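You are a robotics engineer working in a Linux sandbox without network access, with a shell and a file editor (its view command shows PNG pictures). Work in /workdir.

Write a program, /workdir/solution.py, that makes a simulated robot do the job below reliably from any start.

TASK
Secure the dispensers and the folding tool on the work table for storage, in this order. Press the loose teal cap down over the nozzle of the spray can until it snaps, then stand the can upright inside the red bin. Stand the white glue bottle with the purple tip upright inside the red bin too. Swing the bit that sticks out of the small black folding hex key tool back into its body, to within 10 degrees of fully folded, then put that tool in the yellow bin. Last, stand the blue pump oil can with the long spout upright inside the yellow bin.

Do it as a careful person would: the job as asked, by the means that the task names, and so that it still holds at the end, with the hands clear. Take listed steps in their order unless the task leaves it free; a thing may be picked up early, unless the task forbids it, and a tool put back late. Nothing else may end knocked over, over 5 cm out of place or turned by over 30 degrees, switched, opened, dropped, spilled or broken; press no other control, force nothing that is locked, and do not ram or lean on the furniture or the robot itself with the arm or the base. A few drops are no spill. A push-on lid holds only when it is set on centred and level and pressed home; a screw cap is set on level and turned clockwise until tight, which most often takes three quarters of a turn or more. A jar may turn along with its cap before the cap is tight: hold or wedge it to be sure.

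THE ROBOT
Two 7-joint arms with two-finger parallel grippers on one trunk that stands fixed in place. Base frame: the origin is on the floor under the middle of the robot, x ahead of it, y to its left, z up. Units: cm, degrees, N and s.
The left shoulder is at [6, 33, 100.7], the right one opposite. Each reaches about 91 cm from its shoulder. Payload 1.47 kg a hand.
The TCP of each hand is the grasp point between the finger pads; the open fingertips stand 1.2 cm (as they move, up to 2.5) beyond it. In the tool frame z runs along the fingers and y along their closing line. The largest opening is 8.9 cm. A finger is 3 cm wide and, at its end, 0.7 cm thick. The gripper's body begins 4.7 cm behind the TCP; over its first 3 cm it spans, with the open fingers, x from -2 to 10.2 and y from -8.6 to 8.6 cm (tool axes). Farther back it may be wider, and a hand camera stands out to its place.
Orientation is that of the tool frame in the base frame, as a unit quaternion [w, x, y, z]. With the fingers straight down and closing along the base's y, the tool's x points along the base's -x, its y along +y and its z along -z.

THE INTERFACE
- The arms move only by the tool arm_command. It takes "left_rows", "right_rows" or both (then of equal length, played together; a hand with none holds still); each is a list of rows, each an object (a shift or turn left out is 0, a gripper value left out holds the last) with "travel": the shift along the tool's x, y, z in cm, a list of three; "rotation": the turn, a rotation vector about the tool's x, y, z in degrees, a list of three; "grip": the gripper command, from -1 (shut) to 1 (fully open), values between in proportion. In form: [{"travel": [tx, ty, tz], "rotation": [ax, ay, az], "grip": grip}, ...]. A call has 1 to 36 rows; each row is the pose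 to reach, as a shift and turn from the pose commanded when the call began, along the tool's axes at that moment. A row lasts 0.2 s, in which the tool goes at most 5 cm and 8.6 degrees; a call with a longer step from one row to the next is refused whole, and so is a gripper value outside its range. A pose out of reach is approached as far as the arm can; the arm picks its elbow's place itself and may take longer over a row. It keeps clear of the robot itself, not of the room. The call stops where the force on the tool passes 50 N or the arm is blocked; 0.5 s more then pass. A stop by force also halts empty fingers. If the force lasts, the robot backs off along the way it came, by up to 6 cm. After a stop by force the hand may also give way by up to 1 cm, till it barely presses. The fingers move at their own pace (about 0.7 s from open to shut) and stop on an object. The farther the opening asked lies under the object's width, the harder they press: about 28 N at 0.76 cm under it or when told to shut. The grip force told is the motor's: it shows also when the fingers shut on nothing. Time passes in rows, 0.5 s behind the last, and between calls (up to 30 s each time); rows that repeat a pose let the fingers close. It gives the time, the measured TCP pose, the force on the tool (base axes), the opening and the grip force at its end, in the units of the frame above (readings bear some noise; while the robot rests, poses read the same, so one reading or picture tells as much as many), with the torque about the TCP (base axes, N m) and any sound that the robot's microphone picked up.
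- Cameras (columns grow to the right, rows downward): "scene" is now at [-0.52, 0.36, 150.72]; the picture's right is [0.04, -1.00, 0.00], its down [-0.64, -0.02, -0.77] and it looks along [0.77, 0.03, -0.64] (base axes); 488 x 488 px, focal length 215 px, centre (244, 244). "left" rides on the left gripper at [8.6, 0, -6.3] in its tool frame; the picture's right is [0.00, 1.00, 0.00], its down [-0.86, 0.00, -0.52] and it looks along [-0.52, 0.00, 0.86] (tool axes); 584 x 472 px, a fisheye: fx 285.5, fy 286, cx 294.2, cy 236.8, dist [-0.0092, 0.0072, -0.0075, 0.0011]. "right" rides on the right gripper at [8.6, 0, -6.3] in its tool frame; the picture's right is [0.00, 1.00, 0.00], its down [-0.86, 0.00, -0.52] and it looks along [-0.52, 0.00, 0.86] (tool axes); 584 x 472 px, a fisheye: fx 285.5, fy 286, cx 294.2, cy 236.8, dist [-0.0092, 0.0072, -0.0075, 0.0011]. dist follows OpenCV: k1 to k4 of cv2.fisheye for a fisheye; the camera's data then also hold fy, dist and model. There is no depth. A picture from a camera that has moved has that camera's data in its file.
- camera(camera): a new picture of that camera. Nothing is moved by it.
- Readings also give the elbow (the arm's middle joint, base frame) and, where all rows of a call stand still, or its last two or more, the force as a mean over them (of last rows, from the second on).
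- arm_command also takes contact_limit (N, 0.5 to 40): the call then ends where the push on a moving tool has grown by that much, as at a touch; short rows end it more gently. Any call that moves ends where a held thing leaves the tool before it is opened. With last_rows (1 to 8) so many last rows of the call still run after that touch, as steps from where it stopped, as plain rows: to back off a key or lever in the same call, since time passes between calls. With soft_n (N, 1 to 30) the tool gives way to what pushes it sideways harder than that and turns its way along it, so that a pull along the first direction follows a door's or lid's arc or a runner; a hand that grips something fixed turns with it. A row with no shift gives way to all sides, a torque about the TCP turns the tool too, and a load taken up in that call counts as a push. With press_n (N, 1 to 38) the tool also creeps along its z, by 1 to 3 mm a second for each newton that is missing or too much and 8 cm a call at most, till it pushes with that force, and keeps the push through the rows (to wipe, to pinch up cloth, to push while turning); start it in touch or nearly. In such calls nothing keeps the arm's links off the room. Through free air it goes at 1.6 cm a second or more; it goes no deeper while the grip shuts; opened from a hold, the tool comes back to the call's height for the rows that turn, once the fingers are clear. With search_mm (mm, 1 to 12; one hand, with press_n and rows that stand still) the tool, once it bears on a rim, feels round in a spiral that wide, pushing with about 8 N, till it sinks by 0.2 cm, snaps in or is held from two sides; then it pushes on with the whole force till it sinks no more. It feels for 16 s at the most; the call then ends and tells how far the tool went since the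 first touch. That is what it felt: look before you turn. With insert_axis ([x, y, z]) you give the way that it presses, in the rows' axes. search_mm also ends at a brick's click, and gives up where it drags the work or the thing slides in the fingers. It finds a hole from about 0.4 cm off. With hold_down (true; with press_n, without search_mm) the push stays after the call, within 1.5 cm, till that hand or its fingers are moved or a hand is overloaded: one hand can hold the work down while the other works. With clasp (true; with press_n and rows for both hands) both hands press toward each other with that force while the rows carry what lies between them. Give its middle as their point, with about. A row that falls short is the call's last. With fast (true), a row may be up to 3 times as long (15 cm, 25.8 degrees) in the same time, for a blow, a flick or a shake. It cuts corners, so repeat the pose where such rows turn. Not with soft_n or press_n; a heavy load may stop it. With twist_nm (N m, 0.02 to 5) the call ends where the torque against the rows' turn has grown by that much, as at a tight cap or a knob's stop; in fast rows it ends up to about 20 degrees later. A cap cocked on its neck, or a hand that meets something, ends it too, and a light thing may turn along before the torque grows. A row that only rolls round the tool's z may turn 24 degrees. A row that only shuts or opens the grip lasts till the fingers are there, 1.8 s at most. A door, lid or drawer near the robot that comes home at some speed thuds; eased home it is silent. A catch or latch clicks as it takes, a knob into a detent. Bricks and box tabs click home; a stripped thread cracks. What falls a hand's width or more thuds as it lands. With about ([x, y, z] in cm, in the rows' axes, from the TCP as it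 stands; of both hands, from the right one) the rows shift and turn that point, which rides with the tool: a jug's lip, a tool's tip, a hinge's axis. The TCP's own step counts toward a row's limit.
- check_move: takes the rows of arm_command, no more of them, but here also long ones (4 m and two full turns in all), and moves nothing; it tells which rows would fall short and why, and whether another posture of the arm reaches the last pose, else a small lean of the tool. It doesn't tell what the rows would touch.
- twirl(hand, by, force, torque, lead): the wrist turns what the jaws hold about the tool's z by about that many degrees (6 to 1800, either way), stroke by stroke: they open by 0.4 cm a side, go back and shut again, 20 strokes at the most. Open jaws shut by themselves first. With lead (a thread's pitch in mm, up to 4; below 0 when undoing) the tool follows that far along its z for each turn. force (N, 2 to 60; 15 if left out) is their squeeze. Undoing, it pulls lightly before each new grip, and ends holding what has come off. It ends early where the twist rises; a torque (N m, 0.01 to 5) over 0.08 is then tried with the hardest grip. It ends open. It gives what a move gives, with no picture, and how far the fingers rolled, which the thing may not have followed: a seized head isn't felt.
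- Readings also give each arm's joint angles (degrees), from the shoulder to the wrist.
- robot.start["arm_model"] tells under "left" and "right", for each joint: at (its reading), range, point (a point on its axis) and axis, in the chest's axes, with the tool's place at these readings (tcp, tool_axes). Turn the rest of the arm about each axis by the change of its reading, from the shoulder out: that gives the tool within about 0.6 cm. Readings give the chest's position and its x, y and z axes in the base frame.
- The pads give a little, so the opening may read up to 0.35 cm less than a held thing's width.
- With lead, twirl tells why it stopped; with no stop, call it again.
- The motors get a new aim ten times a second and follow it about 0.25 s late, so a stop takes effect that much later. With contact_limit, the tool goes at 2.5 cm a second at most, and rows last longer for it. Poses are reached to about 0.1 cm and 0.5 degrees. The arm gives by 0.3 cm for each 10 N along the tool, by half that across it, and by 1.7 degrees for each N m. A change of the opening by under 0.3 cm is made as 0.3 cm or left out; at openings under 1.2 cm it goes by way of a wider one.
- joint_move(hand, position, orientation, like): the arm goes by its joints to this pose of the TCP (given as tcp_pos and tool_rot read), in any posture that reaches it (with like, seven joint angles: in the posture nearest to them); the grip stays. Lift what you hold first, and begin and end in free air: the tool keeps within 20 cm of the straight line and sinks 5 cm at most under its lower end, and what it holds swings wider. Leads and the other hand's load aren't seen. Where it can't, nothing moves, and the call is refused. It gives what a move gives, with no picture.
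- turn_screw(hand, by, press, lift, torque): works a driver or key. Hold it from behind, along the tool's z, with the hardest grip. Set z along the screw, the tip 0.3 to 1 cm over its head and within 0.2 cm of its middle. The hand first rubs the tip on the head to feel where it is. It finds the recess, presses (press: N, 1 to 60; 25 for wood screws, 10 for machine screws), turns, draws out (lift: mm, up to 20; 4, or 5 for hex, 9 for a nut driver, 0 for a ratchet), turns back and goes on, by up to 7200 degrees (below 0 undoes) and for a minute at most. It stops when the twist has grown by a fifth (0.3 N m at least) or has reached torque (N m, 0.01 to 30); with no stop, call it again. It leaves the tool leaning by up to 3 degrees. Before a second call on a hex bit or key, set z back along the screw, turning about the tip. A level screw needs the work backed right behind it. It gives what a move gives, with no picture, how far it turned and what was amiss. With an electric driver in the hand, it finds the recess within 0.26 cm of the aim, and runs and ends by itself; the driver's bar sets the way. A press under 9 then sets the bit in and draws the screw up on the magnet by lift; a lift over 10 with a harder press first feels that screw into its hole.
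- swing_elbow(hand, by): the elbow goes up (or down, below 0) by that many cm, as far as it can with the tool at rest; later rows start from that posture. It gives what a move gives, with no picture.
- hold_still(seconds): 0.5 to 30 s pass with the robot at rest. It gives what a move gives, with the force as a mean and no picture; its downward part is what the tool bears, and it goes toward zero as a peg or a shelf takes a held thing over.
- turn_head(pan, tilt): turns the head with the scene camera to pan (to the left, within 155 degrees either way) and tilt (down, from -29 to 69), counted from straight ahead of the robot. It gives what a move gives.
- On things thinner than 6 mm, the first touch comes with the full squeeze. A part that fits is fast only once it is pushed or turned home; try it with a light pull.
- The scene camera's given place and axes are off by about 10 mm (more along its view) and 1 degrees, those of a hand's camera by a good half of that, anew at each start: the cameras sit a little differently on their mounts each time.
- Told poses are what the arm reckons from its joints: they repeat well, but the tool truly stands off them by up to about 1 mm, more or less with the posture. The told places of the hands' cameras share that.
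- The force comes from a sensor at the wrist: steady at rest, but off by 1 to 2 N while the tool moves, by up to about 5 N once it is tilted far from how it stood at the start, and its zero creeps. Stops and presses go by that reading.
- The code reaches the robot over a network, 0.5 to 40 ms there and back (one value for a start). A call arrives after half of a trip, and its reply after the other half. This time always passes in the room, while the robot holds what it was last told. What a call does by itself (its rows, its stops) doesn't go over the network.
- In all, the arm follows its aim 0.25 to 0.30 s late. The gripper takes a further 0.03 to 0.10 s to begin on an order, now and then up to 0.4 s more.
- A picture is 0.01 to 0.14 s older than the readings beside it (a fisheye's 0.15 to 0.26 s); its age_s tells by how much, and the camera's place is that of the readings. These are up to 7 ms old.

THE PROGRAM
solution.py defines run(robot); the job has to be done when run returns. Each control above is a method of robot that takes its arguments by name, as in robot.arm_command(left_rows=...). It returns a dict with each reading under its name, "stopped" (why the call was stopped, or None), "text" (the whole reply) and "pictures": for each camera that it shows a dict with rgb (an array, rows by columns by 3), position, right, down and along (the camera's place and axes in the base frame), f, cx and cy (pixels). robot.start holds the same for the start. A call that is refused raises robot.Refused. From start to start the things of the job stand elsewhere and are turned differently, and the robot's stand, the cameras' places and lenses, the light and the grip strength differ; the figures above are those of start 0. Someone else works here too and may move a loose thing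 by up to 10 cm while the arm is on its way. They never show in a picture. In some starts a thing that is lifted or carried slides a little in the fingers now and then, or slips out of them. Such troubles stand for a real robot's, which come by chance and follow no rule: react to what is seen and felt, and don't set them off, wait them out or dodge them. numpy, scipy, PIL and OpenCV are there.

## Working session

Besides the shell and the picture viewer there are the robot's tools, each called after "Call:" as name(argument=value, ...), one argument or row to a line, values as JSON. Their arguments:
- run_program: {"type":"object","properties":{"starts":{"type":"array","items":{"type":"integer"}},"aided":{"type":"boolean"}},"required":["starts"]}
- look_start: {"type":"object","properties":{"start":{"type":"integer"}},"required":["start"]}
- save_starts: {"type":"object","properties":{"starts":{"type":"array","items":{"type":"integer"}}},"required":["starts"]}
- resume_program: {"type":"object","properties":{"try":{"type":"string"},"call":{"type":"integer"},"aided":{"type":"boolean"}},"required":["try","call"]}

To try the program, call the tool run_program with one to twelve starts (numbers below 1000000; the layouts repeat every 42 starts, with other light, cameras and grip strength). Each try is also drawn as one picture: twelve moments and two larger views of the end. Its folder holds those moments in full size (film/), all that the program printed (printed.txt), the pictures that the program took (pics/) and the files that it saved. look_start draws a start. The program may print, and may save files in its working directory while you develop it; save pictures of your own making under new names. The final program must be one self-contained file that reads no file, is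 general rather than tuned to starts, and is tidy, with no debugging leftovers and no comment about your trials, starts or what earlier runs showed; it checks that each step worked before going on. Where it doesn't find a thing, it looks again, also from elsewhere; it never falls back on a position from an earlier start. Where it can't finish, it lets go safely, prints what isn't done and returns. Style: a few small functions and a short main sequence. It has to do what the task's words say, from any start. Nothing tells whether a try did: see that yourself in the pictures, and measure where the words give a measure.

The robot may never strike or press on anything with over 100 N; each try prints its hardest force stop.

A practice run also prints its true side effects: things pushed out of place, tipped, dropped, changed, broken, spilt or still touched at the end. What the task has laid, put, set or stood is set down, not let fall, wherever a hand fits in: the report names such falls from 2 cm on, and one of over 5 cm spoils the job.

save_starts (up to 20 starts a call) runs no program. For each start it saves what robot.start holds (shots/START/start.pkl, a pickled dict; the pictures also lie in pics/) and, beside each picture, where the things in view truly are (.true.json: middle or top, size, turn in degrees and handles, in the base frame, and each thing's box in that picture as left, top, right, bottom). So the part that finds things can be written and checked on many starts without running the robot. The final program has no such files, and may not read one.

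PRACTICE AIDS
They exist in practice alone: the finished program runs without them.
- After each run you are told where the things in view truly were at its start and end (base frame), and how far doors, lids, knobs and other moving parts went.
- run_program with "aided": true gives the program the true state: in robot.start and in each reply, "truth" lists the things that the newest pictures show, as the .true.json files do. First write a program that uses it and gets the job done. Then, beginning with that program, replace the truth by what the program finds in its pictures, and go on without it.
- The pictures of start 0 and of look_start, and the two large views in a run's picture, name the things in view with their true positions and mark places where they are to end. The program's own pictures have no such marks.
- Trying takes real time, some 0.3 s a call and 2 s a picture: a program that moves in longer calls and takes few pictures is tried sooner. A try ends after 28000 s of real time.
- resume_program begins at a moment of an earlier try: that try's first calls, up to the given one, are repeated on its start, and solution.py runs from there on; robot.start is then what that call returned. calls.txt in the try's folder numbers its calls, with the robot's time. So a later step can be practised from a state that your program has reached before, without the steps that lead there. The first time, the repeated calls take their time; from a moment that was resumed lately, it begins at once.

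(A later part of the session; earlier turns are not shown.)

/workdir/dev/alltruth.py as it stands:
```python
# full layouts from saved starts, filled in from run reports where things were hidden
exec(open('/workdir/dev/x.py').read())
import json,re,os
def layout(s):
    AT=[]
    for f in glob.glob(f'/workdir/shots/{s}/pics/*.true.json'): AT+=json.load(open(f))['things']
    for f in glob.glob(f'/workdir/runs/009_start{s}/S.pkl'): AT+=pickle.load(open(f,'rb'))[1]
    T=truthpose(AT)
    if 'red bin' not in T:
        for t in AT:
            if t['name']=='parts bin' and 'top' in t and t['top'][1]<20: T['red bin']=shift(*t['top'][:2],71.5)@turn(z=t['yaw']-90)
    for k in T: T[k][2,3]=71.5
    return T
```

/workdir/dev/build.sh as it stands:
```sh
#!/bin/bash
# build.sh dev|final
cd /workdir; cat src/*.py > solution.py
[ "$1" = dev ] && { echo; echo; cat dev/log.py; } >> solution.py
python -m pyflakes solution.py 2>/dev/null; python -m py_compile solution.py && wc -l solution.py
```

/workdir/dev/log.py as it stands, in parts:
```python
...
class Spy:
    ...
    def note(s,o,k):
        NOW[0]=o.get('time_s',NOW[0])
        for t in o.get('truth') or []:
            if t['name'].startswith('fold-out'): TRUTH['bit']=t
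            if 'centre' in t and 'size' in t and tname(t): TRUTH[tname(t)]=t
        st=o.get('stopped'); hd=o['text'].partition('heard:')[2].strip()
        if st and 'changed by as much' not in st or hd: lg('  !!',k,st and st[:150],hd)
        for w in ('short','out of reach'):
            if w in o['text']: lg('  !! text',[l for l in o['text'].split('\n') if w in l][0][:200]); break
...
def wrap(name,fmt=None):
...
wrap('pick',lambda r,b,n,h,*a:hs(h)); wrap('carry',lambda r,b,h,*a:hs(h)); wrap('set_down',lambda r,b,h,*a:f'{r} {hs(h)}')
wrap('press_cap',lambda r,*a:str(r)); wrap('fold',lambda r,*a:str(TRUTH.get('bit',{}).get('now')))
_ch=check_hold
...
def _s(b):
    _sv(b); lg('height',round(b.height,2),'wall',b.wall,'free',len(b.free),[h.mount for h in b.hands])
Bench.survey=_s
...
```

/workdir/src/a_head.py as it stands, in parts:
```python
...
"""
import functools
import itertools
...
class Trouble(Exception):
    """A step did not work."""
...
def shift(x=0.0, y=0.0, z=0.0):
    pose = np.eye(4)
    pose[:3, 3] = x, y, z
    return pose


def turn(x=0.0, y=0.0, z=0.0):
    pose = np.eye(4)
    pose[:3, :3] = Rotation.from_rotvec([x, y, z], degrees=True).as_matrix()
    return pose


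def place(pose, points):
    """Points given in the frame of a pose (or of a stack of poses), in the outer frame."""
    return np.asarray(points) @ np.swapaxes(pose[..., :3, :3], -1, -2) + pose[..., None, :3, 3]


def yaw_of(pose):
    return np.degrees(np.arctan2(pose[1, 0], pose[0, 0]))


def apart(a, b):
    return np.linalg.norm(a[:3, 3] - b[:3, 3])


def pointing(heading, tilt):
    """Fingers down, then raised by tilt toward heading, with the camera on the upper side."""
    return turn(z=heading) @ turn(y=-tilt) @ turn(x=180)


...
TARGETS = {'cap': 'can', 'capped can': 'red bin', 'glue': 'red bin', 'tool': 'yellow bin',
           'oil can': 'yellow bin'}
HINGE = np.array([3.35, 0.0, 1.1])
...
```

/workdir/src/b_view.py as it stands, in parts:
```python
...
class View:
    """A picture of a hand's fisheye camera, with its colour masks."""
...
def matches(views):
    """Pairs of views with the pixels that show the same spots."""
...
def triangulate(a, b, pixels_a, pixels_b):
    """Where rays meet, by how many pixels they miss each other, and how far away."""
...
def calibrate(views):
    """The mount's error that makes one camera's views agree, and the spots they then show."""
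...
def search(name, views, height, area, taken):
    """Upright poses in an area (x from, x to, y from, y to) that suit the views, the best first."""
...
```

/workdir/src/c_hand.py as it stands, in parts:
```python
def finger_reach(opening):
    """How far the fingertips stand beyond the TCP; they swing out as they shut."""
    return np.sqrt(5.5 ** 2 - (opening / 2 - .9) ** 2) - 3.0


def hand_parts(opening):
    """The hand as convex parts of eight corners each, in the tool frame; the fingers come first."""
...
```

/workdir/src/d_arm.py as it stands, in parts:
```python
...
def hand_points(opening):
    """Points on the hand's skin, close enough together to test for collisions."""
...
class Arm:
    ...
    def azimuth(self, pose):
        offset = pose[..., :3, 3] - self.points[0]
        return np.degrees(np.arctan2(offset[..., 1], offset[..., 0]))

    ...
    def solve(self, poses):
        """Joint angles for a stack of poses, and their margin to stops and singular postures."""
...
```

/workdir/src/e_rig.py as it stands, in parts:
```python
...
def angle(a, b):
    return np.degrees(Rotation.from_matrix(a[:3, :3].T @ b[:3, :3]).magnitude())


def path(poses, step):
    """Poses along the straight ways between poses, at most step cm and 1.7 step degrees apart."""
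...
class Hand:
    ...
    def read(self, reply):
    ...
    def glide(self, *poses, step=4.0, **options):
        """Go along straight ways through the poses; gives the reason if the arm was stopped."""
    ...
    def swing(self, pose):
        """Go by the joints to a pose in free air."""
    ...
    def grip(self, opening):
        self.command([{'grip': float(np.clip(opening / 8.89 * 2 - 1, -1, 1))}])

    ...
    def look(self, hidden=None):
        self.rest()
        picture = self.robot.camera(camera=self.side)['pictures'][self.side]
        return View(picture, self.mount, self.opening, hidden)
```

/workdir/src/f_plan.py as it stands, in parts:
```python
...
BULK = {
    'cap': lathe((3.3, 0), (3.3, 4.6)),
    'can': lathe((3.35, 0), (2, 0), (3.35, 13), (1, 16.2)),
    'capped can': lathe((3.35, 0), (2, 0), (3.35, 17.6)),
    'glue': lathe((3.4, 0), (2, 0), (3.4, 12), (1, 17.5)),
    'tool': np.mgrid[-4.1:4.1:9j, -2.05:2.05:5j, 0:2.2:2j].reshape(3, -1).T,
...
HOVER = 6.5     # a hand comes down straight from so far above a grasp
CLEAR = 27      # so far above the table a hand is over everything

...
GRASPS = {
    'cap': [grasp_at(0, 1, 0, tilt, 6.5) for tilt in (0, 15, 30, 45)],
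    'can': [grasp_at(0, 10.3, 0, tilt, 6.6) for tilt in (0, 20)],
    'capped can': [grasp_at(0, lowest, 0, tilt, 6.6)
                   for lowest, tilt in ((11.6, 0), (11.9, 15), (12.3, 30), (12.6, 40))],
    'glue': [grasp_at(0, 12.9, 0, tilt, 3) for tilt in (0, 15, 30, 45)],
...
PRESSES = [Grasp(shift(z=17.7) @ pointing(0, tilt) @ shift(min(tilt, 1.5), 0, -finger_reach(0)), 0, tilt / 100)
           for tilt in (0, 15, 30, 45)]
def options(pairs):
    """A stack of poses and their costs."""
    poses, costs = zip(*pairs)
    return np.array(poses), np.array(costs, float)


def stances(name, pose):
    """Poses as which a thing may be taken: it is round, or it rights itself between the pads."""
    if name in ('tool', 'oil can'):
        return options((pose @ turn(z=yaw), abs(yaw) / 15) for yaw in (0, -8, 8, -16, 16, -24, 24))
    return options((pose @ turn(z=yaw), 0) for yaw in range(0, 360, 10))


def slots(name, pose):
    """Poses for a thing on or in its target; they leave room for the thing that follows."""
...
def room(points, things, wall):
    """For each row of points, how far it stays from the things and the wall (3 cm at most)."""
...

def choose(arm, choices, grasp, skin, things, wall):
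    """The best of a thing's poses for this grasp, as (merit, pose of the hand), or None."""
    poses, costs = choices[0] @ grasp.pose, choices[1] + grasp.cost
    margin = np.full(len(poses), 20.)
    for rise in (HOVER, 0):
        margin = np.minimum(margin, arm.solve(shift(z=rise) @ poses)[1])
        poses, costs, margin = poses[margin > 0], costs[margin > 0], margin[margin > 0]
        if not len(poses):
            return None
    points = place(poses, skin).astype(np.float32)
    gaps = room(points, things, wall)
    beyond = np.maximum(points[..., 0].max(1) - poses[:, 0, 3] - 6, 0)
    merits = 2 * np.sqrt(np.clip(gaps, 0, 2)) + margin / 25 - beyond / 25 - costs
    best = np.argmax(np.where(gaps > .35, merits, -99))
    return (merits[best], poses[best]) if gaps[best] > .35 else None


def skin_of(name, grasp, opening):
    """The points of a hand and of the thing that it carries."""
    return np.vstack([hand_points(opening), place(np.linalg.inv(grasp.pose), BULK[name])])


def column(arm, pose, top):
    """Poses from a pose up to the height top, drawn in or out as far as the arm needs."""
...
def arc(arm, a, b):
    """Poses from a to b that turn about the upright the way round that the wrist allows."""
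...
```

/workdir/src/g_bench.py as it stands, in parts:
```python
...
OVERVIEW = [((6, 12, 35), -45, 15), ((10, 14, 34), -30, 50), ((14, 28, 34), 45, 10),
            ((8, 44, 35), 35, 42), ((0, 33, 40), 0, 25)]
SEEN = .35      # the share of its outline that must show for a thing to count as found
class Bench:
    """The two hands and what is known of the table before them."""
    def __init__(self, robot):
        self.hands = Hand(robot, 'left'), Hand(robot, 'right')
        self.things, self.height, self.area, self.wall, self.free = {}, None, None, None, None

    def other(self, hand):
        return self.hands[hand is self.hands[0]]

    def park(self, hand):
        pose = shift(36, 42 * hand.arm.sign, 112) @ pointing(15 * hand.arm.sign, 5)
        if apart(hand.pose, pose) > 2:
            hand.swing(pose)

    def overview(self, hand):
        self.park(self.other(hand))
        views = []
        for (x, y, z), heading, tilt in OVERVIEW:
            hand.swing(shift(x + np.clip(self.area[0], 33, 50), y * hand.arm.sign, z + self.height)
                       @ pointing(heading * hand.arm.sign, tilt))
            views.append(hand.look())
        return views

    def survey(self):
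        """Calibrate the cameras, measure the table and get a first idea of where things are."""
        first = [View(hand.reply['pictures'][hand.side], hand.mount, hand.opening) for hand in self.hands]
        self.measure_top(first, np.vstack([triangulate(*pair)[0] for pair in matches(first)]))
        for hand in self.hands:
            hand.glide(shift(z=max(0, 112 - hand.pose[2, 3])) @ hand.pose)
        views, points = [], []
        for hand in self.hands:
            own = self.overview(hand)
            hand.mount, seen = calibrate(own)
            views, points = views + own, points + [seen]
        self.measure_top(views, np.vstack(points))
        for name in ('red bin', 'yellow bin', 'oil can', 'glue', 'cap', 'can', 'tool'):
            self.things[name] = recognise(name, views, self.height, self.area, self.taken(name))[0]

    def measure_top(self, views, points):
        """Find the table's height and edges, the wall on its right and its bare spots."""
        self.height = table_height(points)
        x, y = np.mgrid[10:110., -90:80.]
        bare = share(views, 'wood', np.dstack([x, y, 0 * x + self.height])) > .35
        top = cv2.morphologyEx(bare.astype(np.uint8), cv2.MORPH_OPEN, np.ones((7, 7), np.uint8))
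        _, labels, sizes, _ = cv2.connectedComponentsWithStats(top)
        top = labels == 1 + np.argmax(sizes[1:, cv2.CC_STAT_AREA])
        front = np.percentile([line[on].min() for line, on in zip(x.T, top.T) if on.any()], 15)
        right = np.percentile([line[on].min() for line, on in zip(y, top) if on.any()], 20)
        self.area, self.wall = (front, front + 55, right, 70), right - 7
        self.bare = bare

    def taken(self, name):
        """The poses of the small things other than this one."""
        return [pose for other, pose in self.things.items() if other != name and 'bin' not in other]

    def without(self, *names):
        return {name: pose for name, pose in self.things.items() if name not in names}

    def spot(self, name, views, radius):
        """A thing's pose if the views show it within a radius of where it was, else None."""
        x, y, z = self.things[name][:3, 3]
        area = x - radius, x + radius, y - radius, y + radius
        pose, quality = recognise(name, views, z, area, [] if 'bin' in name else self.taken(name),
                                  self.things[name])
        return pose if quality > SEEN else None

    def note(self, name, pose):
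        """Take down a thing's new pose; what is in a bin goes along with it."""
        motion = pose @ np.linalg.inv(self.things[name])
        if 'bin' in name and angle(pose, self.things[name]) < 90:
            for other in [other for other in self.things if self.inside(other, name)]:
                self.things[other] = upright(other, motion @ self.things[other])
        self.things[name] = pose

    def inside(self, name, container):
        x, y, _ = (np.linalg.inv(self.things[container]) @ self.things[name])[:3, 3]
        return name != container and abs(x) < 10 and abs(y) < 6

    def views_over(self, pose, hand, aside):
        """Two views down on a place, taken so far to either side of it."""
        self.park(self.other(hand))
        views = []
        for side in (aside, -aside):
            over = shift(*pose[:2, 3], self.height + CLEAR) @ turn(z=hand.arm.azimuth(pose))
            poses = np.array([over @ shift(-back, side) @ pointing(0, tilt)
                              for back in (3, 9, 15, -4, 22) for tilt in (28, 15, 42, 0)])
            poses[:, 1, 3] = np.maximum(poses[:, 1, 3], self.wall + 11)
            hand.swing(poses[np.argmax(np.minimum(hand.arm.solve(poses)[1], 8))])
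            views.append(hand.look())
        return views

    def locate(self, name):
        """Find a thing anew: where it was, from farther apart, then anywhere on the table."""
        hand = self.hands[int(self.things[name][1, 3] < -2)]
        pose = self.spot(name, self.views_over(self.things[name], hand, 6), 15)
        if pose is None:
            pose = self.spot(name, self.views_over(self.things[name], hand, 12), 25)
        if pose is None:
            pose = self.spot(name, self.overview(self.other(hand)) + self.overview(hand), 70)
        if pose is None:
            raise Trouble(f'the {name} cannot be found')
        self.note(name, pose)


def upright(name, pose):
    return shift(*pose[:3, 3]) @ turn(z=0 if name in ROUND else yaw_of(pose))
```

```bash
cd /workdir; python - <<'E'
s=open('src/g_bench.py').read()
def sub(a,b):
    global s; assert a in s,a; s=s.replace(a,b)
sub('''        first = [View(hand.reply['pictures'][hand.side], hand.mount, hand.opening) for hand in self.hands]
        self.measure_top(first, np.vstack([triangulate(*pair)[0] for pair in matches(first)]))
''','')
sub('''        views, points = [], []
''','''        first = self.views_from(self.hands[0], [shift(40, y, 112) @ pointing(0, 35) for y in (10, 22, 34)])
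        self.measure_top(first, calibrate(first)[1])
        views, points = [], []
''')
i=s.index('    def overview'); j=s.index('    def survey')
s=s[:i]+'''    def views_from(self, hand, poses):
        self.park(self.other(hand))
        views = []
        for pose in poses:
            hand.swing(pose)
            views.append(hand.look())
        return views

    def overview(self, hand):
        front, sign = np.clip(self.area[0], 33, 50), hand.arm.sign
        return self.views_from(hand, [shift(front + x, sign * y, self.height + z) @ pointing(sign * heading, tilt)
                                      for (x, y, z), heading, tilt in OVERVIEW])

'''+s[j:]
i=s.index('    def views_over'); j=s.index('    def locate')
s=s[:i]+'''    def views_over(self, pose, hand, aside):
        """Two views down on a place, taken so far to either side of it."""
        over, chosen = shift(*pose[:2, 3], self.height + CLEAR) @ turn(z=hand.arm.azimuth(pose)), []
        for side in (aside, -aside):
            poses = np.array([over @ shift(-back, side) @ pointing(0, tilt)
                              for back in (3, 9, 15, -4, 22) for tilt in (28, 15, 42, 0)])
            poses[:, 1, 3] = np.maximum(poses[:, 1, 3], self.wall + 11)
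            chosen.append(poses[np.argmax(np.minimum(hand.arm.solve(poses)[1], 8))])
        return self.views_from(hand, chosen)

'''+s[j:]
sub('''        self.bare = bare
''','''        self.bare = bare
''')
sub("self.things, self.height, self.area, self.wall, self.free = {}, None, None, None, None","self.things, self.height, self.area, self.wall, self.bare = {}, None, None, None, None")
sub('''        self.bare = bare
''','''        self.bare = bare

    def free_spots(self):
        """Places on the table with no clutter near them."""
        x, y = np.mgrid[10:110., -90:80.]
        free = cv2.erode(self.bare.astype(np.uint8), cv2.getStructuringElement(cv2.MORPH_ELLIPSE, (13, 13)))
        return np.dstack([x, y])[::3, ::3][free[::3, ::3] > 0]
''')
open('src/g_bench.py','w').write(s)
E
cat src/g_bench.py | sed -n 1,85p; cat dev/t_plan.py
```

```text
# ---------------------------------------------------------------- the work table

# Poses of the left hand for an overview, from the table's front edge: position, heading and
# tilt. The right hand mirrors them.
OVERVIEW = [((6, 12, 35), -45, 15), ((10, 14, 34), -30, 50), ((14, 28, 34), 45, 10),
            ((8, 44, 35), 35, 42), ((0, 33, 40), 0, 25)]
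SEEN = .35      # the share of its outline that must show for a thing to count as found


class Bench:
    """The two hands and what is known of the table before them."""

    def __init__(self, robot):
        self.hands = Hand(robot, 'left'), Hand(robot, 'right')
        self.things, self.height, self.area, self.wall, self.bare = {}, None, None, None, None

    def other(self, hand):
        return self.hands[hand is self.hands[0]]

    def park(self, hand):
        pose = shift(36, 42 * hand.arm.sign, 112) @ pointing(15 * hand.arm.sign, 5)
        if apart(hand.pose, pose) > 2:
            hand.swing(pose)

    def views_from(self, hand, poses):
        self.park(self.other(hand))
        views = []
        for pose in poses:
            hand.swing(pose)
            views.append(hand.look())
        return views

    def overview(self, hand):
        front, sign = np.clip(self.area[0], 33, 50), hand.arm.sign
        return self.views_from(hand, [shift(front + x, sign * y, self.height + z) @ pointing(sign * heading, tilt)
                                      for (x, y, z), heading, tilt in OVERVIEW])

    def survey(self):
        """Calibrate the cameras, measure the table and get a first idea of where things are."""
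        for hand in self.hands:
            hand.glide(shift(z=max(0, 112 - hand.pose[2, 3])) @ hand.pose)
        first = self.views_from(self.hands[0], [shift(40, y, 112) @ pointing(0, 35) for y in (10, 22, 34)])
        self.measure_top(first, calibrate(first)[1])
        views, points = [], []
        for hand in self.hands:
            own = self.overview(hand)
            hand.mount, seen = calibrate(own)
            views, points = views + own, points + [seen]
        self.measure_top(views, np.vstack(points))
        for name in ('red bin', 'yellow bin', 'oil can', 'glue', 'cap', 'can', 'tool'):
            self.things[name] = recognise(name, views, self.height, self.area, self.taken(name))[0]

    def measure_top(self, views, points):
        """Find the table's height and edges, the wall on its right and its bare spots."""
        self.height = table_height(points)
        x, y = np.mgrid[10:110., -90:80.]
        bare = share(views, 'wood', np.dstack([x, y, 0 * x + self.height])) > .35
        top = cv2.morphologyEx(bare.astype(np.uint8), cv2.MORPH_OPEN, np.ones((7, 7), np.uint8))
        _, labels, sizes, _ = cv2.connectedComponentsWithStats(top)
        top = labels == 1 + np.argmax(sizes[1:, cv2.CC_STAT_AREA])
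        front = np.percentile([line[on].min() for line, on in zip(x.T, top.T) if on.any()], 15)
        right = np.percentile([line[on].min() for line, on in zip(y, top) if on.any()], 20)
        self.area, self.wall = (front, front + 55, right, 70), right - 7
        self.bare = bare

    def free_spots(self):
        """Places on the table with no clutter near them."""
        x, y = np.mgrid[10:110., -90:80.]
        free = cv2.erode(self.bare.astype(np.uint8), cv2.getStructuringElement(cv2.MORPH_ELLIPSE, (13, 13)))
        return np.dstack([x, y])[::3, ::3][free[::3, ::3] > 0]

    def taken(self, name):
        """The poses of the small things other than this one."""
        return [pose for other, pose in self.things.items() if other != name and 'bin' not in other]

    def without(self, *names):
        return {name: pose for name, pose in self.things.items() if name not in names}

    def spot(self, name, views, radius):
        """A thing's pose if the views show it within a radius of where it was, else None."""
        x, y, z = self.things[name][:3, 3]
        area = x - radius, x + radius, y - radius, y + radius
        pose, quality = recognise(name, views, z, area, [] if 'bin' in name else self.taken(name),
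exec(open('/workdir/dev/alltruth.py').read())
st=pickle.load(open('shots/1/start.pkl','rb')); A={h:Arm(st,h) for h in('left','right')}
print(len(hand_points(4)))
def plan(name,pose,goals,things,wall,hands=('left','right')):
    out=[]
    for h in hands:
        for k,g in enumerate(GRASPS[name]):
            a=choose(A[h],stances(name,pose),g,hand_points(g.width+2),things,wall)
            b=a and choose(A[h],goals,g,skin_of(name,g,g.width+1),things,wall)
            if b: out.append((a[0]+b[0],h,k,a,b))
    return max(out,key=lambda o:o[0]) if out else None
for s in map(int,sys.argv[1:]):
    T=layout(s); t0=time.time()
    if 'cap' not in T or 'red bin' not in T: print(s,'incomplete'); continue
    wall=T['cap'][1,3]-92; edge=T['cap'][0,3]-5; line=f'{s}:'
    stage=options((shift(x,y,71.5)@turn(z=yaw),np.hypot(x-48,y-8)/15) for x in np.arange(edge+6.5,edge+20,4) for y in range(-4,25,4) for yaw in range(0,360,30))
    for name in ('cap','capped can','glue','tool','oil can'):
        pose=T.pop(name); things=dict(T)
        if name=='cap': goals=stances('cap',T['can']@shift(z=13)); things['can']=T['can']@shift(z=-6)
        else: goals=slots(name,T['red bin' if name in('capped can','glue') else 'yellow bin'])
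        for leg in range(2):
            p=plan(name,pose,goals,things,wall); direct=p is not None
            if not direct: p=plan(name,pose,stage,things,wall)
            if p is None: line+=f' {name[:6]} FAIL'; break
            g=GRASPS[name][p[2]]; new=p[4][1]@np.linalg.inv(g.pose)
            ga=room(place(p[3][1],hand_points(g.width+2))[None],things,wall)[0]; gb=room(place(p[4][1],skin_of(name,g,g.width+1))[None],things,wall)[0]
            off=(yaw_of(np.linalg.inv(pose)@p[3][1]@np.linalg.inv(g.pose)) if name in('tool','oil can') else 0)
            line+=f" {name[:6]}{'' if direct else '>'}[{p[1][0]}{p[2]} {ga:.1f} {gb:.1f}"+(f' off{off:.0f}' if abs(off)>1 else '')
            if direct and name in('tool','oil can'):
                q=np.linalg.inv(T['yellow bin'])@new; line+=f' @{q[0,3]:.1f},{q[1,3]:.1f},{yaw_of(q):.0f},{np.degrees(np.arcsin(q[2,0])):.0f}'
            line+=']'; pose=new
            if direct: break
        if name=='cap': T['capped can']=T.pop('can')
        else: T[name]=shift(*pose[:2,3],71.9)@turn(z=yaw_of(pose))
    print(line,f'{time.time()-t0:.0f}s',flush=True)
```

```bash
cd /workdir; python - <<'E'
s=open('src/g_bench.py').read()
def sub(a,b):
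    global s; assert a in s,a; s=s.replace(a,b)
i=s.index("        self.bare = bare\n"); j=s.index('    def taken')
s=s[:i]+'''        return bare

    def free_spots(self, bare):
        """Places on the table with no clutter near them."""
        for pose in self.taken(None):
            bare |= np.linalg.norm(GRID - pose[:2, 3], axis=2) < 5
        free = cv2.erode(bare.astype(np.uint8), cv2.getStructuringElement(cv2.MORPH_ELLIPSE, (13, 13)))
        return GRID[::3, ::3][free[::3, ::3] > 0]

'''+s[j:]
sub("        x, y = np.mgrid[10:110., -90:80.]\n","        x, y = GRID.transpose(2, 0, 1)\n")
sub("SEEN = .35 ","GRID = np.dstack(np.mgrid[10:110., -90:80.])\nSEEN = .35 ")
sub("self.wall, self.bare = {}","self.wall, self.free = {}")
sub("        self.measure_top(views, np.vstack(points))\n","        bare = self.measure_top(views, np.vstack(points))\n")
sub("self.area, self.taken(name))[0]\n","self.area, self.taken(name))[0]\n        self.free = self.free_spots(bare)\n")
sub('''"""Find the table's height and edges, the wall on its right and its bare spots."""''','''"""Find the table's height, its edges and the wall on its right; gives where it is bare."""''')
sub("return pose if quality > SEEN else None","return pose if quality > SEEN + .2 * ('bin' in name) else None")
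open('src/g_bench.py','w').write(s)

s=open('src/f_plan.py').read()
sub("def choose(arm, choices, grasp, skin, things, wall):","def choose(arm, choices, grasp, skin, things, wall, hover=HOVER):")
sub("for rise in (HOVER, 0):","for rise in (hover, 0):")
sub("CLEAR = 27 ","OVER_BIN = 14.5     # and from so far above a place in a bin\nCLEAR = 27 ")
open('src/f_plan.py','w').write(s)
E
cat > src/h_job.py <<'E'


# ---------------------------------------------------------------- picking and placing

class Lost(Trouble):
    """A thing is not where it should be, on the table or in the fingers."""


def spare_spots(bench, name):
    """Poses on the free table between the arms, where either hand can take a thing over."""
    costs = np.hypot(*(bench.free - [48, 8]).T) / 15
    feet = np.array([[[x, y, bench.height + 1]] for x, y in bench.free])
    best = np.argsort(costs + 9 * (room(feet, bench.without(name), bench.wall) < 3))[:30]
    return options((shift(*bench.free[k], bench.height) @ turn(z=yaw), costs[k])
                   for k in best for yaw in range(0, 360, 30))


def hover_of(name, home):
    return OVER_BIN if home and 'bin' in TARGETS[name] else HOVER


def best_goal(bench, name, hand, grasp, home):
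    """The merit and the pose of a hand that puts a thing at its home or on a spare spot, or None."""
    poses, costs = slots(name, bench.things[TARGETS[name]]) if home else spare_spots(bench, name)
    if hand.load:
        costs += np.array([angle(hand.pose, pose @ grasp.pose) for pose in poses]) / 1500
    around = bench.without(name, 'can') if home and name == 'cap' else bench.without(name)
    return choose(hand.arm, (poses, costs), grasp, skin_of(name, grasp, grasp.width + 1), around, bench.wall,
                  hover_of(name, home))


def plan(bench, name, home):
    """The hand, the grasp and the hand's pose with which a thing can be taken to a goal, or None."""
    plans = []
    for hand, grasp in itertools.product(bench.hands, GRASPS[name]):
        start = choose(hand.arm, stances(name, bench.things[name]), grasp, hand_points(grasp.width + 2),
                       bench.without(name), bench.wall)
        end = start and best_goal(bench, name, hand, grasp, home)
        if end:
            plans.append((start[0] + end[0], hand, grasp, start[1]))
    return max(plans, key=lambda found: found[0])[1:] if plans else None


def withdraw(bench, hand, pose, rise=HOVER):
    """Take a hand straight up from a pose and on to where it is over everything."""
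    hover = shift(z=rise) @ pose
    hand.glide(hover, *column(hand.arm, hover, max(bench.height + CLEAR, hover[2, 3])), step=2)


def come_over(bench, hand, name, pose, opening):
    """Bring an empty hand from above to hover over a pose, and see that the thing is still there."""
    hover = shift(z=HOVER) @ pose
    way = column(hand.arm, hover, bench.height + CLEAR)[::-1]
    bench.park(bench.other(hand))
    hand.swing(way[0])
    hand.grip(opening)
    stopped = hand.glide(*way, hover, step=2.5)
    was, now = bench.things[name], bench.spot(name, [hand.look()], 12)
    if stopped or now is None or apart(was, now) > 1.2 or angle(was, now) > 12:
        withdraw(bench, hand, pose)
        raise Lost(f'the {name} is not where it was seen')


def check_hold(bench, hand):
    """Make sure that the fingers are still on the thing; else take the hand away."""
    name, grasp = hand.load
    if not -.45 < hand.opening - grasp.width < .6:
        bench.things[name][:2, 3] = (hand.pose @ np.linalg.inv(grasp.pose))[:2, 3]
        hand.grip(grasp.width + 1)
        hand.load = None
        withdraw(bench, hand, hand.pose)
        raise Lost(f'the {name} is not in the fingers')


def pick(bench, name, hand, grasp, pose):
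    """Grip a thing and lift it a little."""
    come_over(bench, hand, name, pose, grasp.width + 2)
    if hand.glide(pose, step=1, contact_limit=5):
        withdraw(bench, hand, pose)
        raise Lost(f'something is in the way to the {name}')
    hand.grip(grasp.width - .5 if name == 'cap' else 0)
    hand.load = name, grasp
    check_hold(bench, hand)
    hand.glide(shift(z=3) @ pose, step=1)
    check_hold(bench, hand)


def carry(bench, hand, goal):
    """Carry the load to a pose of the hand, no higher than the way there needs."""
    name, grasp = hand.load
    skin = skin_of(name, grasp, grasp.width)
    for top in max(hand.pose[2, 3], goal[2, 3]) + np.arange(.1, 25, 2):
        up, down = column(hand.arm, hand.pose, top), column(hand.arm, goal, top)[::-1]
        across = arc(hand.arm, up[-1], down[0])
        if room(place(np.array(path(across, 1.5)), skin), bench.without(name), -200).min() > 2:
            break
    stopped = hand.glide(*up, *across, *down, goal, step=2.5)
    check_hold(bench, hand)
    if stopped:
        raise Trouble(f'the arm was stopped while it carried the {name}')


def set_down(bench, hand, pose, rise):
    """Lower the load till it rests and let go; gives False if something is in its way."""
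    name, grasp = hand.load
    if not hand.glide(shift(z=2) @ pose, step=1, contact_limit=6):
        hand.glide(shift(z=-1.5) @ pose, step=.25, contact_limit=3)
    check_hold(bench, hand)
    if hand.pose[2, 3] - pose[2, 3] > 3:
        hand.glide(shift(z=rise) @ pose, step=1)
        return False
    bench.things[name] = upright(name, pose @ np.linalg.inv(grasp.pose))
    hand.grip(grasp.width + 1)
    hand.load = None
    withdraw(bench, hand, pose, rise)
    return True


def put_aside(bench, hand):
    """Put the load on a spare spot."""
    name, grasp = hand.load
    for _ in range(4):
        found = best_goal(bench, name, hand, grasp, False)
        if found is None:
            break
        carry(bench, hand, shift(z=HOVER) @ found[1])
        if set_down(bench, hand, found[1], HOVER):
            return
        bench.free = bench.free[np.linalg.norm(bench.free - found[1][:2, 3], axis=1) > 8]
    raise Trouble(f'there is no place to put the {name} down')


def put_home(bench, hand):
    """Take the load to its target, following that if it has been moved; gives whether it worked."""
    name, grasp = hand.load
    target, rise = TARGETS[name], hover_of(name, True)
    for _ in range(4):
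        found = best_goal(bench, name, hand, grasp, True)
        if found is None:
            break
        carry(bench, hand, shift(z=rise) @ found[1])
        now = bench.spot(target, [hand.look(place(np.linalg.inv(grasp.pose), BULK[name]))], 13)
        if now is None:
            break
        if apart(bench.things[target], now) < .9:
            return set_down(bench, hand, found[1], rise)
        bench.note(target, now)
    return False


def make_room(bench, name):
    """Move the nearest small thing that is not stowed yet out of the way."""
    loose = [other for other in bench.without(name) if other in GRASPS
             and not any(bench.inside(other, container) for container in ('red bin', 'yellow bin'))]
    for other in sorted(loose, key=lambda other: apart(bench.things[other], bench.things[name]))[:2]:
        bench.locate(other)
        bench.free = bench.free[np.linalg.norm(bench.free - bench.things[name][:2, 3], axis=1) > 14]
        if found := plan(bench, other, False):
            pick(bench, other, *found)
            return put_aside(bench, found[0])
    raise Trouble(f'no hand can get at the {name}')


def deliver(bench, name, on_the_way=None):
    """Take a thing to its home, by way of a spare spot where one grasp will not do."""
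    for _ in range(8):
        bench.locate(TARGETS[name])
        bench.locate(name)
        direct = plan(bench, name, True)
        found = direct or plan(bench, name, False)
        with contextlib.suppress(Lost):
            if found is None:
                make_room(bench, name)
                continue
            hand = found[0]
            pick(bench, name, *found)
            if direct and (on_the_way is None or on_the_way(bench, hand)) and put_home(bench, hand):
                return
            put_aside(bench, hand)
    raise Trouble(f'the {name} could not be put in its place')


# ---------------------------------------------------------------- the steps of the job

def come_to_cap(bench, grasps, yaws, opening):
    """Hover over the cap on the can; gives the hand and the pose to go down to."""
    choices = options((bench.things['capped can'] @ turn(z=yaw), 0) for yaw in yaws)
    plans = [(*found, hand) for hand, grasp in itertools.product(bench.hands, grasps)
             if (found := choose(hand.arm, choices, grasp, hand_points(opening),
                                 bench.without('capped can'), bench.wall))]
    if not plans:
        raise Trouble('no hand can get at the cap')
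    _, pose, hand = max(plans, key=lambda found: found[0])
    come_over(bench, hand, 'capped can', pose, opening)
    return hand, pose


def press_cap(bench):
    """Press on the cap with shut fingers; gives whether it snapped."""
    hand, pose = come_to_cap(bench, PRESSES, range(0, 360, 15), 0)
    hand.heard = ''
    hand.glide(shift(z=2) @ pose)
    for force in (18, 28):
        if 'snap' not in hand.heard:
            hand.glide(shift(z=-3) @ pose, step=.15, contact_limit=force)
    withdraw(bench, hand, pose)
    return 'snap' in hand.heard


def centre_cap(bench, heading):
    """Line the cap up with the can by closing the fingers lightly on both."""
    yaws = [heading + side + yaw for side in (0, 180) for yaw in range(-30, 31, 15)]
    hand, pose = come_to_cap(bench, GRASPS['capped can'], yaws, 8.8)
    if not hand.glide(pose, step=1, contact_limit=5):
        hand.grip(6)
        hand.grip(8.8)
    withdraw(bench, hand, pose)


def cap_can(bench):
    deliver(bench, 'cap')
    del bench.things['cap']
    bench.things['capped can'] = bench.things.pop('can')
    for attempt in range(5):
        with contextlib.suppress(Lost):
            bench.locate('capped can')
            if attempt:
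                centre_cap(bench, 90 * attempt + 45)
            if press_cap(bench):
                return
    raise Trouble('the cap does not snap')


def fingertip(ahead, up, rise):
    """The pushing hand in the tool's frame, its tips at this place from the hinge."""
    return shift(*HINGE) @ shift(ahead, 0, up) @ turn(y=rise - 90) @ turn(z=180) @ shift(z=-finger_reach(0))


# The fingertips come over the bit, push it down and round, and end under the body.
SWEEP = np.array([fingertip(*tip) for tip in (
    (14, .4, 25), (8, 3.4, 25), (3.2, 3.4, 25), (3.2, 0, 25), (2.9, -1.3, 27), (2.3, -2.3, 30), (1.2, -3, 35),
    (0, -3.2, 40), (-1.8, -3.1, 50), (-3.6, -2.7, 60))])
RETURN = np.array([fingertip(-3.6, -7.7, 60), fingertip(10, -10, 40), SWEEP[0]])


def folding_pose(bench, holder):
    """Where in the air both hands are at ease with the tool."""
    sign, grasp = holder.arm.sign, holder.load[1]
    poses = np.array([shift(x, 0, bench.height + 42) @ pointing(sign * heading, tilt) @ turn(z=roll)
                      for x in (45, 52) for heading in range(-130, -49, 20)
                      for tilt in range(30, 91, 15) for roll in range(0, 360, 30)])
    frames, margins = poses @ np.linalg.inv(grasp.pose), [holder.arm.solve(poses)[1]]
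    for pose in (*SWEEP[[0, 2, -1]], *RETURN[:2]):
        lowest = place(frames @ pose, hand_parts(0).reshape(-1, 3))[..., 2].min(1)
        margins += [bench.other(holder).arm.solve(frames @ pose)[1], 2 * (lowest - bench.height - 22)]
    return frames[np.argmax(np.min(margins, 0))]


def fold(bench, holder):
    """Sweep the bit round into the body with the other hand's shut fingertips; gives whether it is in."""
    pusher, frame = bench.other(holder), folding_pose(bench, holder)
    withdraw(bench, holder, holder.pose)
    lifted = holder.pose
    holder.swing(frame @ holder.load[1].pose)
    check_hold(bench, holder)
    pusher.grip(0)
    pusher.swing(frame @ SWEEP[0])
    pusher.look()
    pusher.glide(*frame @ SWEEP[1:], step=.7, contact_limit=8)
    pusher.glide(frame @ shift(z=3) @ SWEEP[-1], step=.2, contact_limit=4)
    bench.depth = (np.linalg.inv(frame) @ pusher.pose - SWEEP[-1])[:3, 3]
    pusher.glide(*frame @ RETURN)
    pusher.look()
    pusher.grip(9)
    bench.park(pusher)
    holder.swing(lifted)
    check_hold(bench, holder)
    return True


def stow(bench, name, on_the_way=None):
    deliver(bench, name, on_the_way)
    bench.locate(name)
    if not bench.inside(name, TARGETS[name]):
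        raise Trouble(f'the {name} is not in the {TARGETS[name]}')


def clear_hands(bench):
    """Set down whatever is still held, and take the hands away."""
    for hand in bench.hands:
        with contextlib.suppress(Trouble, hand.robot.Refused):
            if hand.load:
                put_aside(bench, hand)
            bench.park(hand)


def run(robot):
    bench = Bench(robot)
    steps = [('finding the things', Bench.survey),
             ('capping the spray can', cap_can),
             ('standing the can in the red bin', lambda bench: stow(bench, 'capped can')),
             ('standing the glue in the red bin', lambda bench: stow(bench, 'glue')),
             ('folding the tool and putting it in the yellow bin', lambda bench: stow(bench, 'tool', fold)),
             ('standing the oil can in the yellow bin', lambda bench: stow(bench, 'oil can'))]
    for done, (_, step) in enumerate(steps):
        try:
            step(bench)
        except (Trouble, robot.Refused) as trouble:
            print(f'Stopped: {trouble}. Not done:', '; '.join(what for what, _ in steps[done:]))
            break
    clear_hands(bench)
E
sed -i 's/^import functools/import contextlib\nimport functools/' src/a_head.py
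python - <<'E'
s=open('/workdir/dev/log.py').read()
s=s.replace("wrap('fold',lambda r,*a:str(TRUTH.get('bit',{}).get('now')))","wrap('fold',lambda r,b,*a:f\"{r} bit {TRUTH.get('bit',{}).get('now')} depth {b.depth}\"); wrap('make_room'); wrap('put_home',lambda r,*a:str(r)); wrap('put_aside')")
s=s.replace("st and st[:150],hd)","st and st[:60],hd.split('\\n')[0])")
s=s.replace("'wall',b.wall,","'area',b.area,")
open('/workdir/dev/log.py','w').write(s)
E
cat > dev/t_plan.py <<'E'
exec(open('/workdir/dev/alltruth.py').read())
class R: start=pickle.load(open('shots/1/start.pkl','rb'))
for s in map(int,sys.argv[1:]):
    T=layout(s); t0=time.time()
    if 'cap' not in T or 'red bin' not in T: print(s,'incomplete'); continue
    b=Bench(R); b.things=T; b.height=71.5; b.wall=T['cap'][1,3]-98; edge=T['cap'][0,3]-5; line=f'{s}:'
    b.free=np.array([(x,y) for x in np.arange(edge+6.5,edge+20,3) for y in range(-30,30,3)])
    for name in ('cap','capped can','glue','tool','oil can'):
        for leg in range(3):
            n=name; p=plan(b,n,True); direct=p is not None
            p=p or plan(b,n,False)
            if p is None and name=='cap':
                n='can'; b.free=b.free[np.linalg.norm(b.free-T[name][:2,3],axis=1)>14]; p=plan(b,n,False)
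            if p is None: line+=f' {name[:6]} FAIL'; break
            h,g,pose=p; end=best_goal(b,n,h,g,direct)[1]; new=end@np.linalg.inv(g.pose)
            ga=room(place(pose,hand_points(g.width+2))[None],b.without(n),b.wall)[0]; gb=room(place(end,skin_of(n,g,g.width+1))[None],b.without(n,'can'),b.wall)[0]
            off=(yaw_of(np.linalg.inv(T[n])@pose@np.linalg.inv(g.pose)) if n in('tool','oil can') else 0)
            line+=f" {n[:6]}{'' if direct else '>'}[{h.side[0]}{[k for k,x in enumerate(GRASPS[n]) if x is g][0]} {ga:.1f} {gb:.1f}"+(f' off{off:.0f}' if abs(off)>1 else '')+']'
            T[n]=upright(n,new)
            if direct: break
        if name=='cap': del T['cap']; T['capped can']=T.pop('can')
    print(line,f'{time.time()-t0:.0f}s',flush=True)
E
dev/build.sh dev; python dev/t_plan.py 2 26 14 9
```

```text
1231 solution.py
2: can>[l0 2.0 2.7] cap[l3 1.4 2.2] capped[r0 2.0 1.5] glue[r0 3.0 1.4] tool[l1 3.0 1.0] oil ca>[r1 3.0 3.0] oil ca[l3 3.0 1.6] 14s
26: cap[l0 2.5 3.0] capped[r1 2.2 1.5] glue[r2 3.0 1.1] tool[l6 2.6 0.9] oil ca>[r5 3.0 2.5] oil ca[l0 3.0 1.6] 11s
14 incomplete
9: cap[l1 2.1 3.0] capped[l0 3.0 1.5] glue[r0 2.1 1.4] tool[l5 3.0 1.0] oil ca>[r0 3.0 3.0] oil ca[l3 3.0 1.6] 16s
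```

```bash
cd /workdir; cat > dev/dg.py <<'E'
# digest of a run's logs: only what is unusual
import sys,re,glob
for d in sorted(sum((glob.glob(f'/workdir/runs/{a}*') for a in sys.argv[1:]),[])):
    print('==',d.split('/')[-1]); plans=[]
    for l in open(d+'/log.txt'):
        l=re.sub(r'\s+',' ',l.rstrip()).replace('[ ','[')
        if ' see ' in l:
            q=float(re.search(r' q ([\d.]+)',l)[1]); e=re.search(r'err \[([^\]]*)\] ?(-?[\d.]+)?',l); m=re.search(r'moved ([\d.]+)',l)
            bad=q<(.65 if 'bin' in l else .45) or m and float(m[1])>.9
            if e: bad=bad or max(abs(float(x)) for x in e[1].split())>.7 or e[2] and abs(float(e[2]))>8
            if bad: print(re.sub(r' tilt 0| ttilt 0','',l))
        elif ' plan ' in l: plans.append(re.sub(r'.*plan |home=| \(\d+s\)|grasp |gap ','',l).replace('True ','').replace('False','>').replace('left ','l').replace('right ','r'))
        elif ' hold ' in l or ' pick l' in l or ' pick r ' in l or ' carry l' in l or ' carry r ' in l or 'set_down True' in l or 'put_home True' in l or 'press_cap True' in l or l.endswith(' snap') or re.search(r'put_aside \(',l): pass
        elif ' height ' in l: print(l.split('[array')[0])
        else: print(l[:200])
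    print('  ','; '.join(plans))
E
```

```text
(no output)
```

Call:
run_program(
  starts=[1,9,2,27],
  aided=true,
)

```text
start 1: the program ran to its end; ended at 299 s after 187 calls; force stops 0; side effects: none; picture: runs/018_start1/film.png
truly, at the start (base frame, cm): contact cleaner can middle [52.3, 4.5, 79.6], turned 19.0 degrees; parts bin top [55.5, -14.3, 71.9], turned 98.0 degrees; glue bottle middle [50.0, -35.5, 80.2], turned -84.0 degrees; folding hex key tool middle [65.1, 10.7, 72.6], turned -23.0 degrees; parts bin middle [55.6, 39.3, 77.7], turned 123.0 degrees; oil can middle [52.4, -55.2, 80.8], turned 89.0 degrees; parts bin top [55.6, 39.3, 71.9], turned 123.0 degrees; lid middle [52.0, 18.0, 73.8], turned 90.0 degrees; parts bin middle [55.5, -14.3, 77.7], turned 98.0 degrees
truly, at the end (base frame, cm): contact cleaner can middle [52.4, 4.4, 79.6], turned 19.0 degrees; parts bin top [55.5, -14.3, 71.9], turned 98.0 degrees; glue bottle middle [50.0, -35.5, 80.2], turned -84.0 degrees; fold-out cross-head bit middle [67.3, 15.5, 72.5], turned to 178.0 degrees (shut 0.0, open 180.0); folding hex key tool middle [65.1, 10.7, 72.6], turned -23.0 degrees; parts bin middle [55.6, 39.3, 77.7], turned 123.0 degrees; oil can middle [52.4, -55.2, 80.8], turned 89.0 degrees; parts bin top [55.6, 39.3, 71.9], turned 123.0 degrees; grey fan plug middle [50.0, -77.5, 93.0], turned -180.0 degrees
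truly, parts that move: fold-out cross-head bit turns from 0 (shut) to 180 (open) degrees: 178 at the start, 178 to 178 on the way, 178 at the end; five millimetre hex key turns from 0 (shut) to 180 (open) degrees: 0 at the start, 0 to 0 on the way, 0 at the end; six millimetre hex key turns from 0 (shut) to 180 (open) degrees: 0 at the start, 0 to 0 on the way, 0 at the end; four millimetre hex key turns from 0 (shut) to 180 (open) degrees: 0 at the start, 0 to 0 on the way, 0 at the end; hand vacuum switch turns from -11 (shut) to 11 (open) degrees: -11 at the start, -11 to -11 on the way, -11 at the end; dust cup release button slides from 0 (shut) to 3 (open) mm: -0 at the start, -0 to -0 on the way, -0 at the end; fan rotor turns from 0 (shut) to 360 (open) degrees: -0 at the start, -0 to -0 on the way, -0 at the end; three millimetre hex key turns from 0 (shut) to 180 (open) degrees: 0 at the start, 0 to 0 on the way, 0 at the end
Stopped: the cap does not snap. Not done: capping the spray can; standing the can in the red bin; standing the glue in the red bin; folding the tool and putting it in the yellow bin; standing the oil can in the yellow bin

start 9: the program ran to its end; ended at 425 s after 265 calls; force stops 0; side effects: none; picture: runs/018_start9/film.png
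truly, at the start (base frame, cm): contact cleaner can middle [51.4, 12.7, 79.6], turned -137.0 degrees; glue bottle middle [59.7, -26.9, 80.2], turned -22.0 degrees; folding hex key tool middle [65.7, 17.4, 72.6], turned 167.0 degrees; parts bin middle [56.2, 45.2, 77.7], turned 0.0 degrees; oil can middle [58.2, -52.8, 80.8], turned 71.0 degrees; parts bin top [56.2, 45.2, 71.9], turned 0.0 degrees; lid middle [52.0, 23.0, 73.8], turned 90.0 degrees; parts bin middle [58.0, -10.0, 77.7], turned 180.0 degrees
truly, at the end (base frame, cm): contact cleaner can middle [58.0, -3.9, 80.0], turned -148.0 degrees; parts bin top [58.0, -10.0, 71.9], turned 180.0 degrees; glue bottle middle [56.0, -11.8, 80.6], turned -17.0 degrees; fold-out cross-head bit middle [55.6, 40.6, 73.1], turned to 0.1 degrees (shut 0.0, open 180.0); folding hex key tool middle [56.9, 40.4, 73.0], turned 90.0 degrees; parts bin middle [56.2, 45.2, 77.7], turned 0.0 degrees; oil can middle [54.6, 46.1, 81.2], turned 53.0 degrees; grey fan plug middle [50.0, -72.5, 93.0], turned 180.0 degrees
truly, parts that move: fold-out cross-head bit turns from 0 (shut) to 180 (open) degrees: 178 at the start, -0 to 178 on the way, 0.1 at the end; six millimetre hex key turns from 0 (shut) to 180 (open) degrees: 0 at the start, 0 to 0.1 on the way, 0.1 at the end; five millimetre hex key turns from 0 (shut) to 180 (open) degrees: 0 at the start, 0 to 0.1 on the way, 0.1 at the end; three millimetre hex key turns from 0 (shut) to 180 (open) degrees: 0 at the start, 0 to 0.1 on the way, 0.1 at the end; two millimetre hex key turns from 0 (shut) to 180 (open) degrees: 0 at the start, 0 to 0.1 on the way, 0.1 at the end; hand vacuum switch turns from -11 (shut) to 11 (open) degrees: -11 at the start, -11 to -11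 on the way, -11 at the end; dust cup release button slides from 0 (shut) to 3 (open) mm: -0 at the start, -0 to -0 on the way, -0 at the end; fan rotor turns from 0 (shut) to 360 (open) degrees: -0 at the start, -0 to -0 on the way, -0 at the end

start 2: the program ran to its end; ended at 280 s after 237 calls; force stops 0; side effects: none; picture: runs/018_start2/film.png
truly, at the start (base frame, cm): contact cleaner can middle [56.0, 13.1, 79.6], turned 95.0 degrees; parts bin top [62.8, -2.8, 71.9], turned -89.0 degrees; glue bottle middle [56.1, -26.3, 80.2], turned 2.0 degrees; folding hex key tool middle [67.9, 20.9, 72.6], turned -154.0 degrees; parts bin middle [60.1, 38.6, 77.7], turned -72.0 degrees; oil can middle [53.9, -51.7, 80.8], turned -86.0 degrees; parts bin top [60.1, 38.6, 71.9], turned -72.0 degrees; lid middle [57.0, 23.0, 73.8], turned 90.0 degrees; parts bin middle [62.8, -2.8, 77.7], turned -89.0 degrees
truly, at the end (base frame, cm): contact cleaner can middle [56.0, 13.1, 79.6], turned 95.0 degrees; parts bin top [62.8, -2.8, 71.9], turned -89.0 degrees; glue bottle middle [56.1, -26.3, 80.2], turned 2.0 degrees; folding hex key tool middle [67.9, 20.9, 72.6], turned -154.0 degrees; parts bin middle [60.1, 38.6, 77.7], turned -72.0 degrees; oil can middle [53.9, -51.7, 80.8], turned -86.0 degrees; parts bin top [60.1, 38.6, 71.9], turned -72.0 degrees; grey fan plug middle [55.0, -72.5, 93.0], turned 180.0 degrees
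truly, parts that move: fold-out cross-head bit turns from 0 (shut) to 180 (open) degrees: 178 at the start, 178 to 178 on the way, 178 at the end; six millimetre hex key turns from 0 (shut) to 180 (open) degrees: 0 at the start, 0 to 0 on the way, 0 at the end; five millimetre hex key turns from 0 (shut) to 180 (open) degrees: 0 at the start, 0 to 0 on the way, 0 at the end; hand vacuum switch turns from -11 (shut) to 11 (open) degrees: -11 at the start, -11 to -11 on the way, -11 at the end; fan rotor turns from 0 (shut) to 360 (open) degrees: -0 at the start, -0 to -0 on the way, -0 at the end; two millimetre hex key turns from 0 (shut) to 180 (open) degrees: 0 at the start, 0 to 0 on the way, 0 at the end; four millimetre hex key turns from 0 (shut) to 180 (open) degrees: 0 at the start, 0 to 0 on the way, 0 at the end
Stopped: the cap could not be put in its place. Not done: capping the spray can; standing the can in the red bin; standing the glue in the red bin; folding the tool and putting it in the yellow bin; standing the oil can in the yellow bin

start 27: the program ran to its end; ended at 476 s after 297 calls; force stops 0; side effects: none; picture: runs/018_start27/film.png
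truly, at the start (base frame, cm): contact cleaner can middle [32.1, 14.0, 79.6], turned 50.0 degrees; parts bin top [35.2, -5.7, 71.9], turned -68.0 degrees; glue bottle middle [47.6, -23.0, 80.2], turned -1.0 degrees; fold-out cross-head bit middle [37.4, 23.2, 72.5], turned to 178.0 degrees (shut 0.0, open 180.0); folding hex key tool middle [42.6, 22.3, 72.6], turned 83.0 degrees; parts bin middle [36.7, 46.6, 77.7], turned -17.0 degrees; oil can middle [38.5, -51.8, 80.8], turned -17.0 degrees; parts bin top [36.7, 46.6, 71.9], turned -17.0 degrees; parts bin middle [35.2, -5.7, 77.7], turned -68.0 degrees; lid middle [32.0, 28.0, 73.8], turned 90.0 degrees; spare nozzle wheel middle [40.9, 0.4, 72.4], turned -68.0 degrees; spare nozzle wheel middle [43.6, -4.5, 72.4], turned -68.0 degrees
truly, at the end (base frame, cm): contact cleaner can middle [29.2, -8.1, 80.0], turned 22.0 degrees; parts bin top [35.2, -5.7, 71.9], turned -68.0 degrees; glue bottle middle [36.0, -3.7, 80.6], turned 26.0 degrees; fold-out cross-head bit middle [34.8, 42.1, 73.1], turned to 0.5 degrees (shut 0.0, open 180.0); folding hex key tool middle [33.6, 42.7, 73.0], turned -107.0 degrees; parts bin middle [36.7, 46.6, 77.7], turned -17.0 degrees; oil can middle [36.7, 53.2, 81.2], turned -59.0 degrees; parts bin top [36.7, 46.6, 71.9], turned -17.0 degrees; grey fan plug middle [30.0, -67.5, 93.0], turned -180.0 degrees; three millimetre hex key middle [35.3, 41.2, 73.1], turned to 0.1 degrees (shut 0.0, open 180.0); five millimetre hex key middle [31.7, 43.6, 73.0], turned to 0.1 degrees (shut 0.0, open 180.0); six millimetre hex key middle [31.4, 42.7, 73.0], turned to 0.1 degrees (shut 0.0, open 180.0); fan cord middle [50.8, -54.2, 74.9]; lid middle [29.2, -8.1, 87.2], turned -158.0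 degrees
truly, parts that move: fold-out cross-head bit turns from 0 (shut) to 180 (open) degrees: 178 at the start, -0 to 178 on the way, 0.5 at the end; six millimetre hex key turns from 0 (shut) to 180 (open) degrees: 0 at the start, 0 to 0.1 on the way, 0.1 at the end; five millimetre hex key turns from 0 (shut) to 180 (open) degrees: 0 at the start, 0 to 0.1 on the way, 0.1 at the end; hand vacuum switch turns from -11 (shut) to 11 (open) degrees: -11 at the start, -11 to -11 on the way, -11 at the end; three millimetre hex key turns from 0 (shut) to 180 (open) degrees: 0 at the start, 0 to 0.1 on the way, 0.1 at the end; fan rotor turns from 0 (shut) to 360 (open) degrees: -0 at the start, -0 to -0 on the way, -0 at the end; two millimetre hex key turns from 0 (shut) to 180 (open) degrees: 0 at the start, 0 to 0.1 on the way, 0.1 at the end; four millimetre hex key turns from 0 (shut) to 180 (open) degrees: 0 at the start, 0 to 0.1 on the way, 0.1 at the end
```

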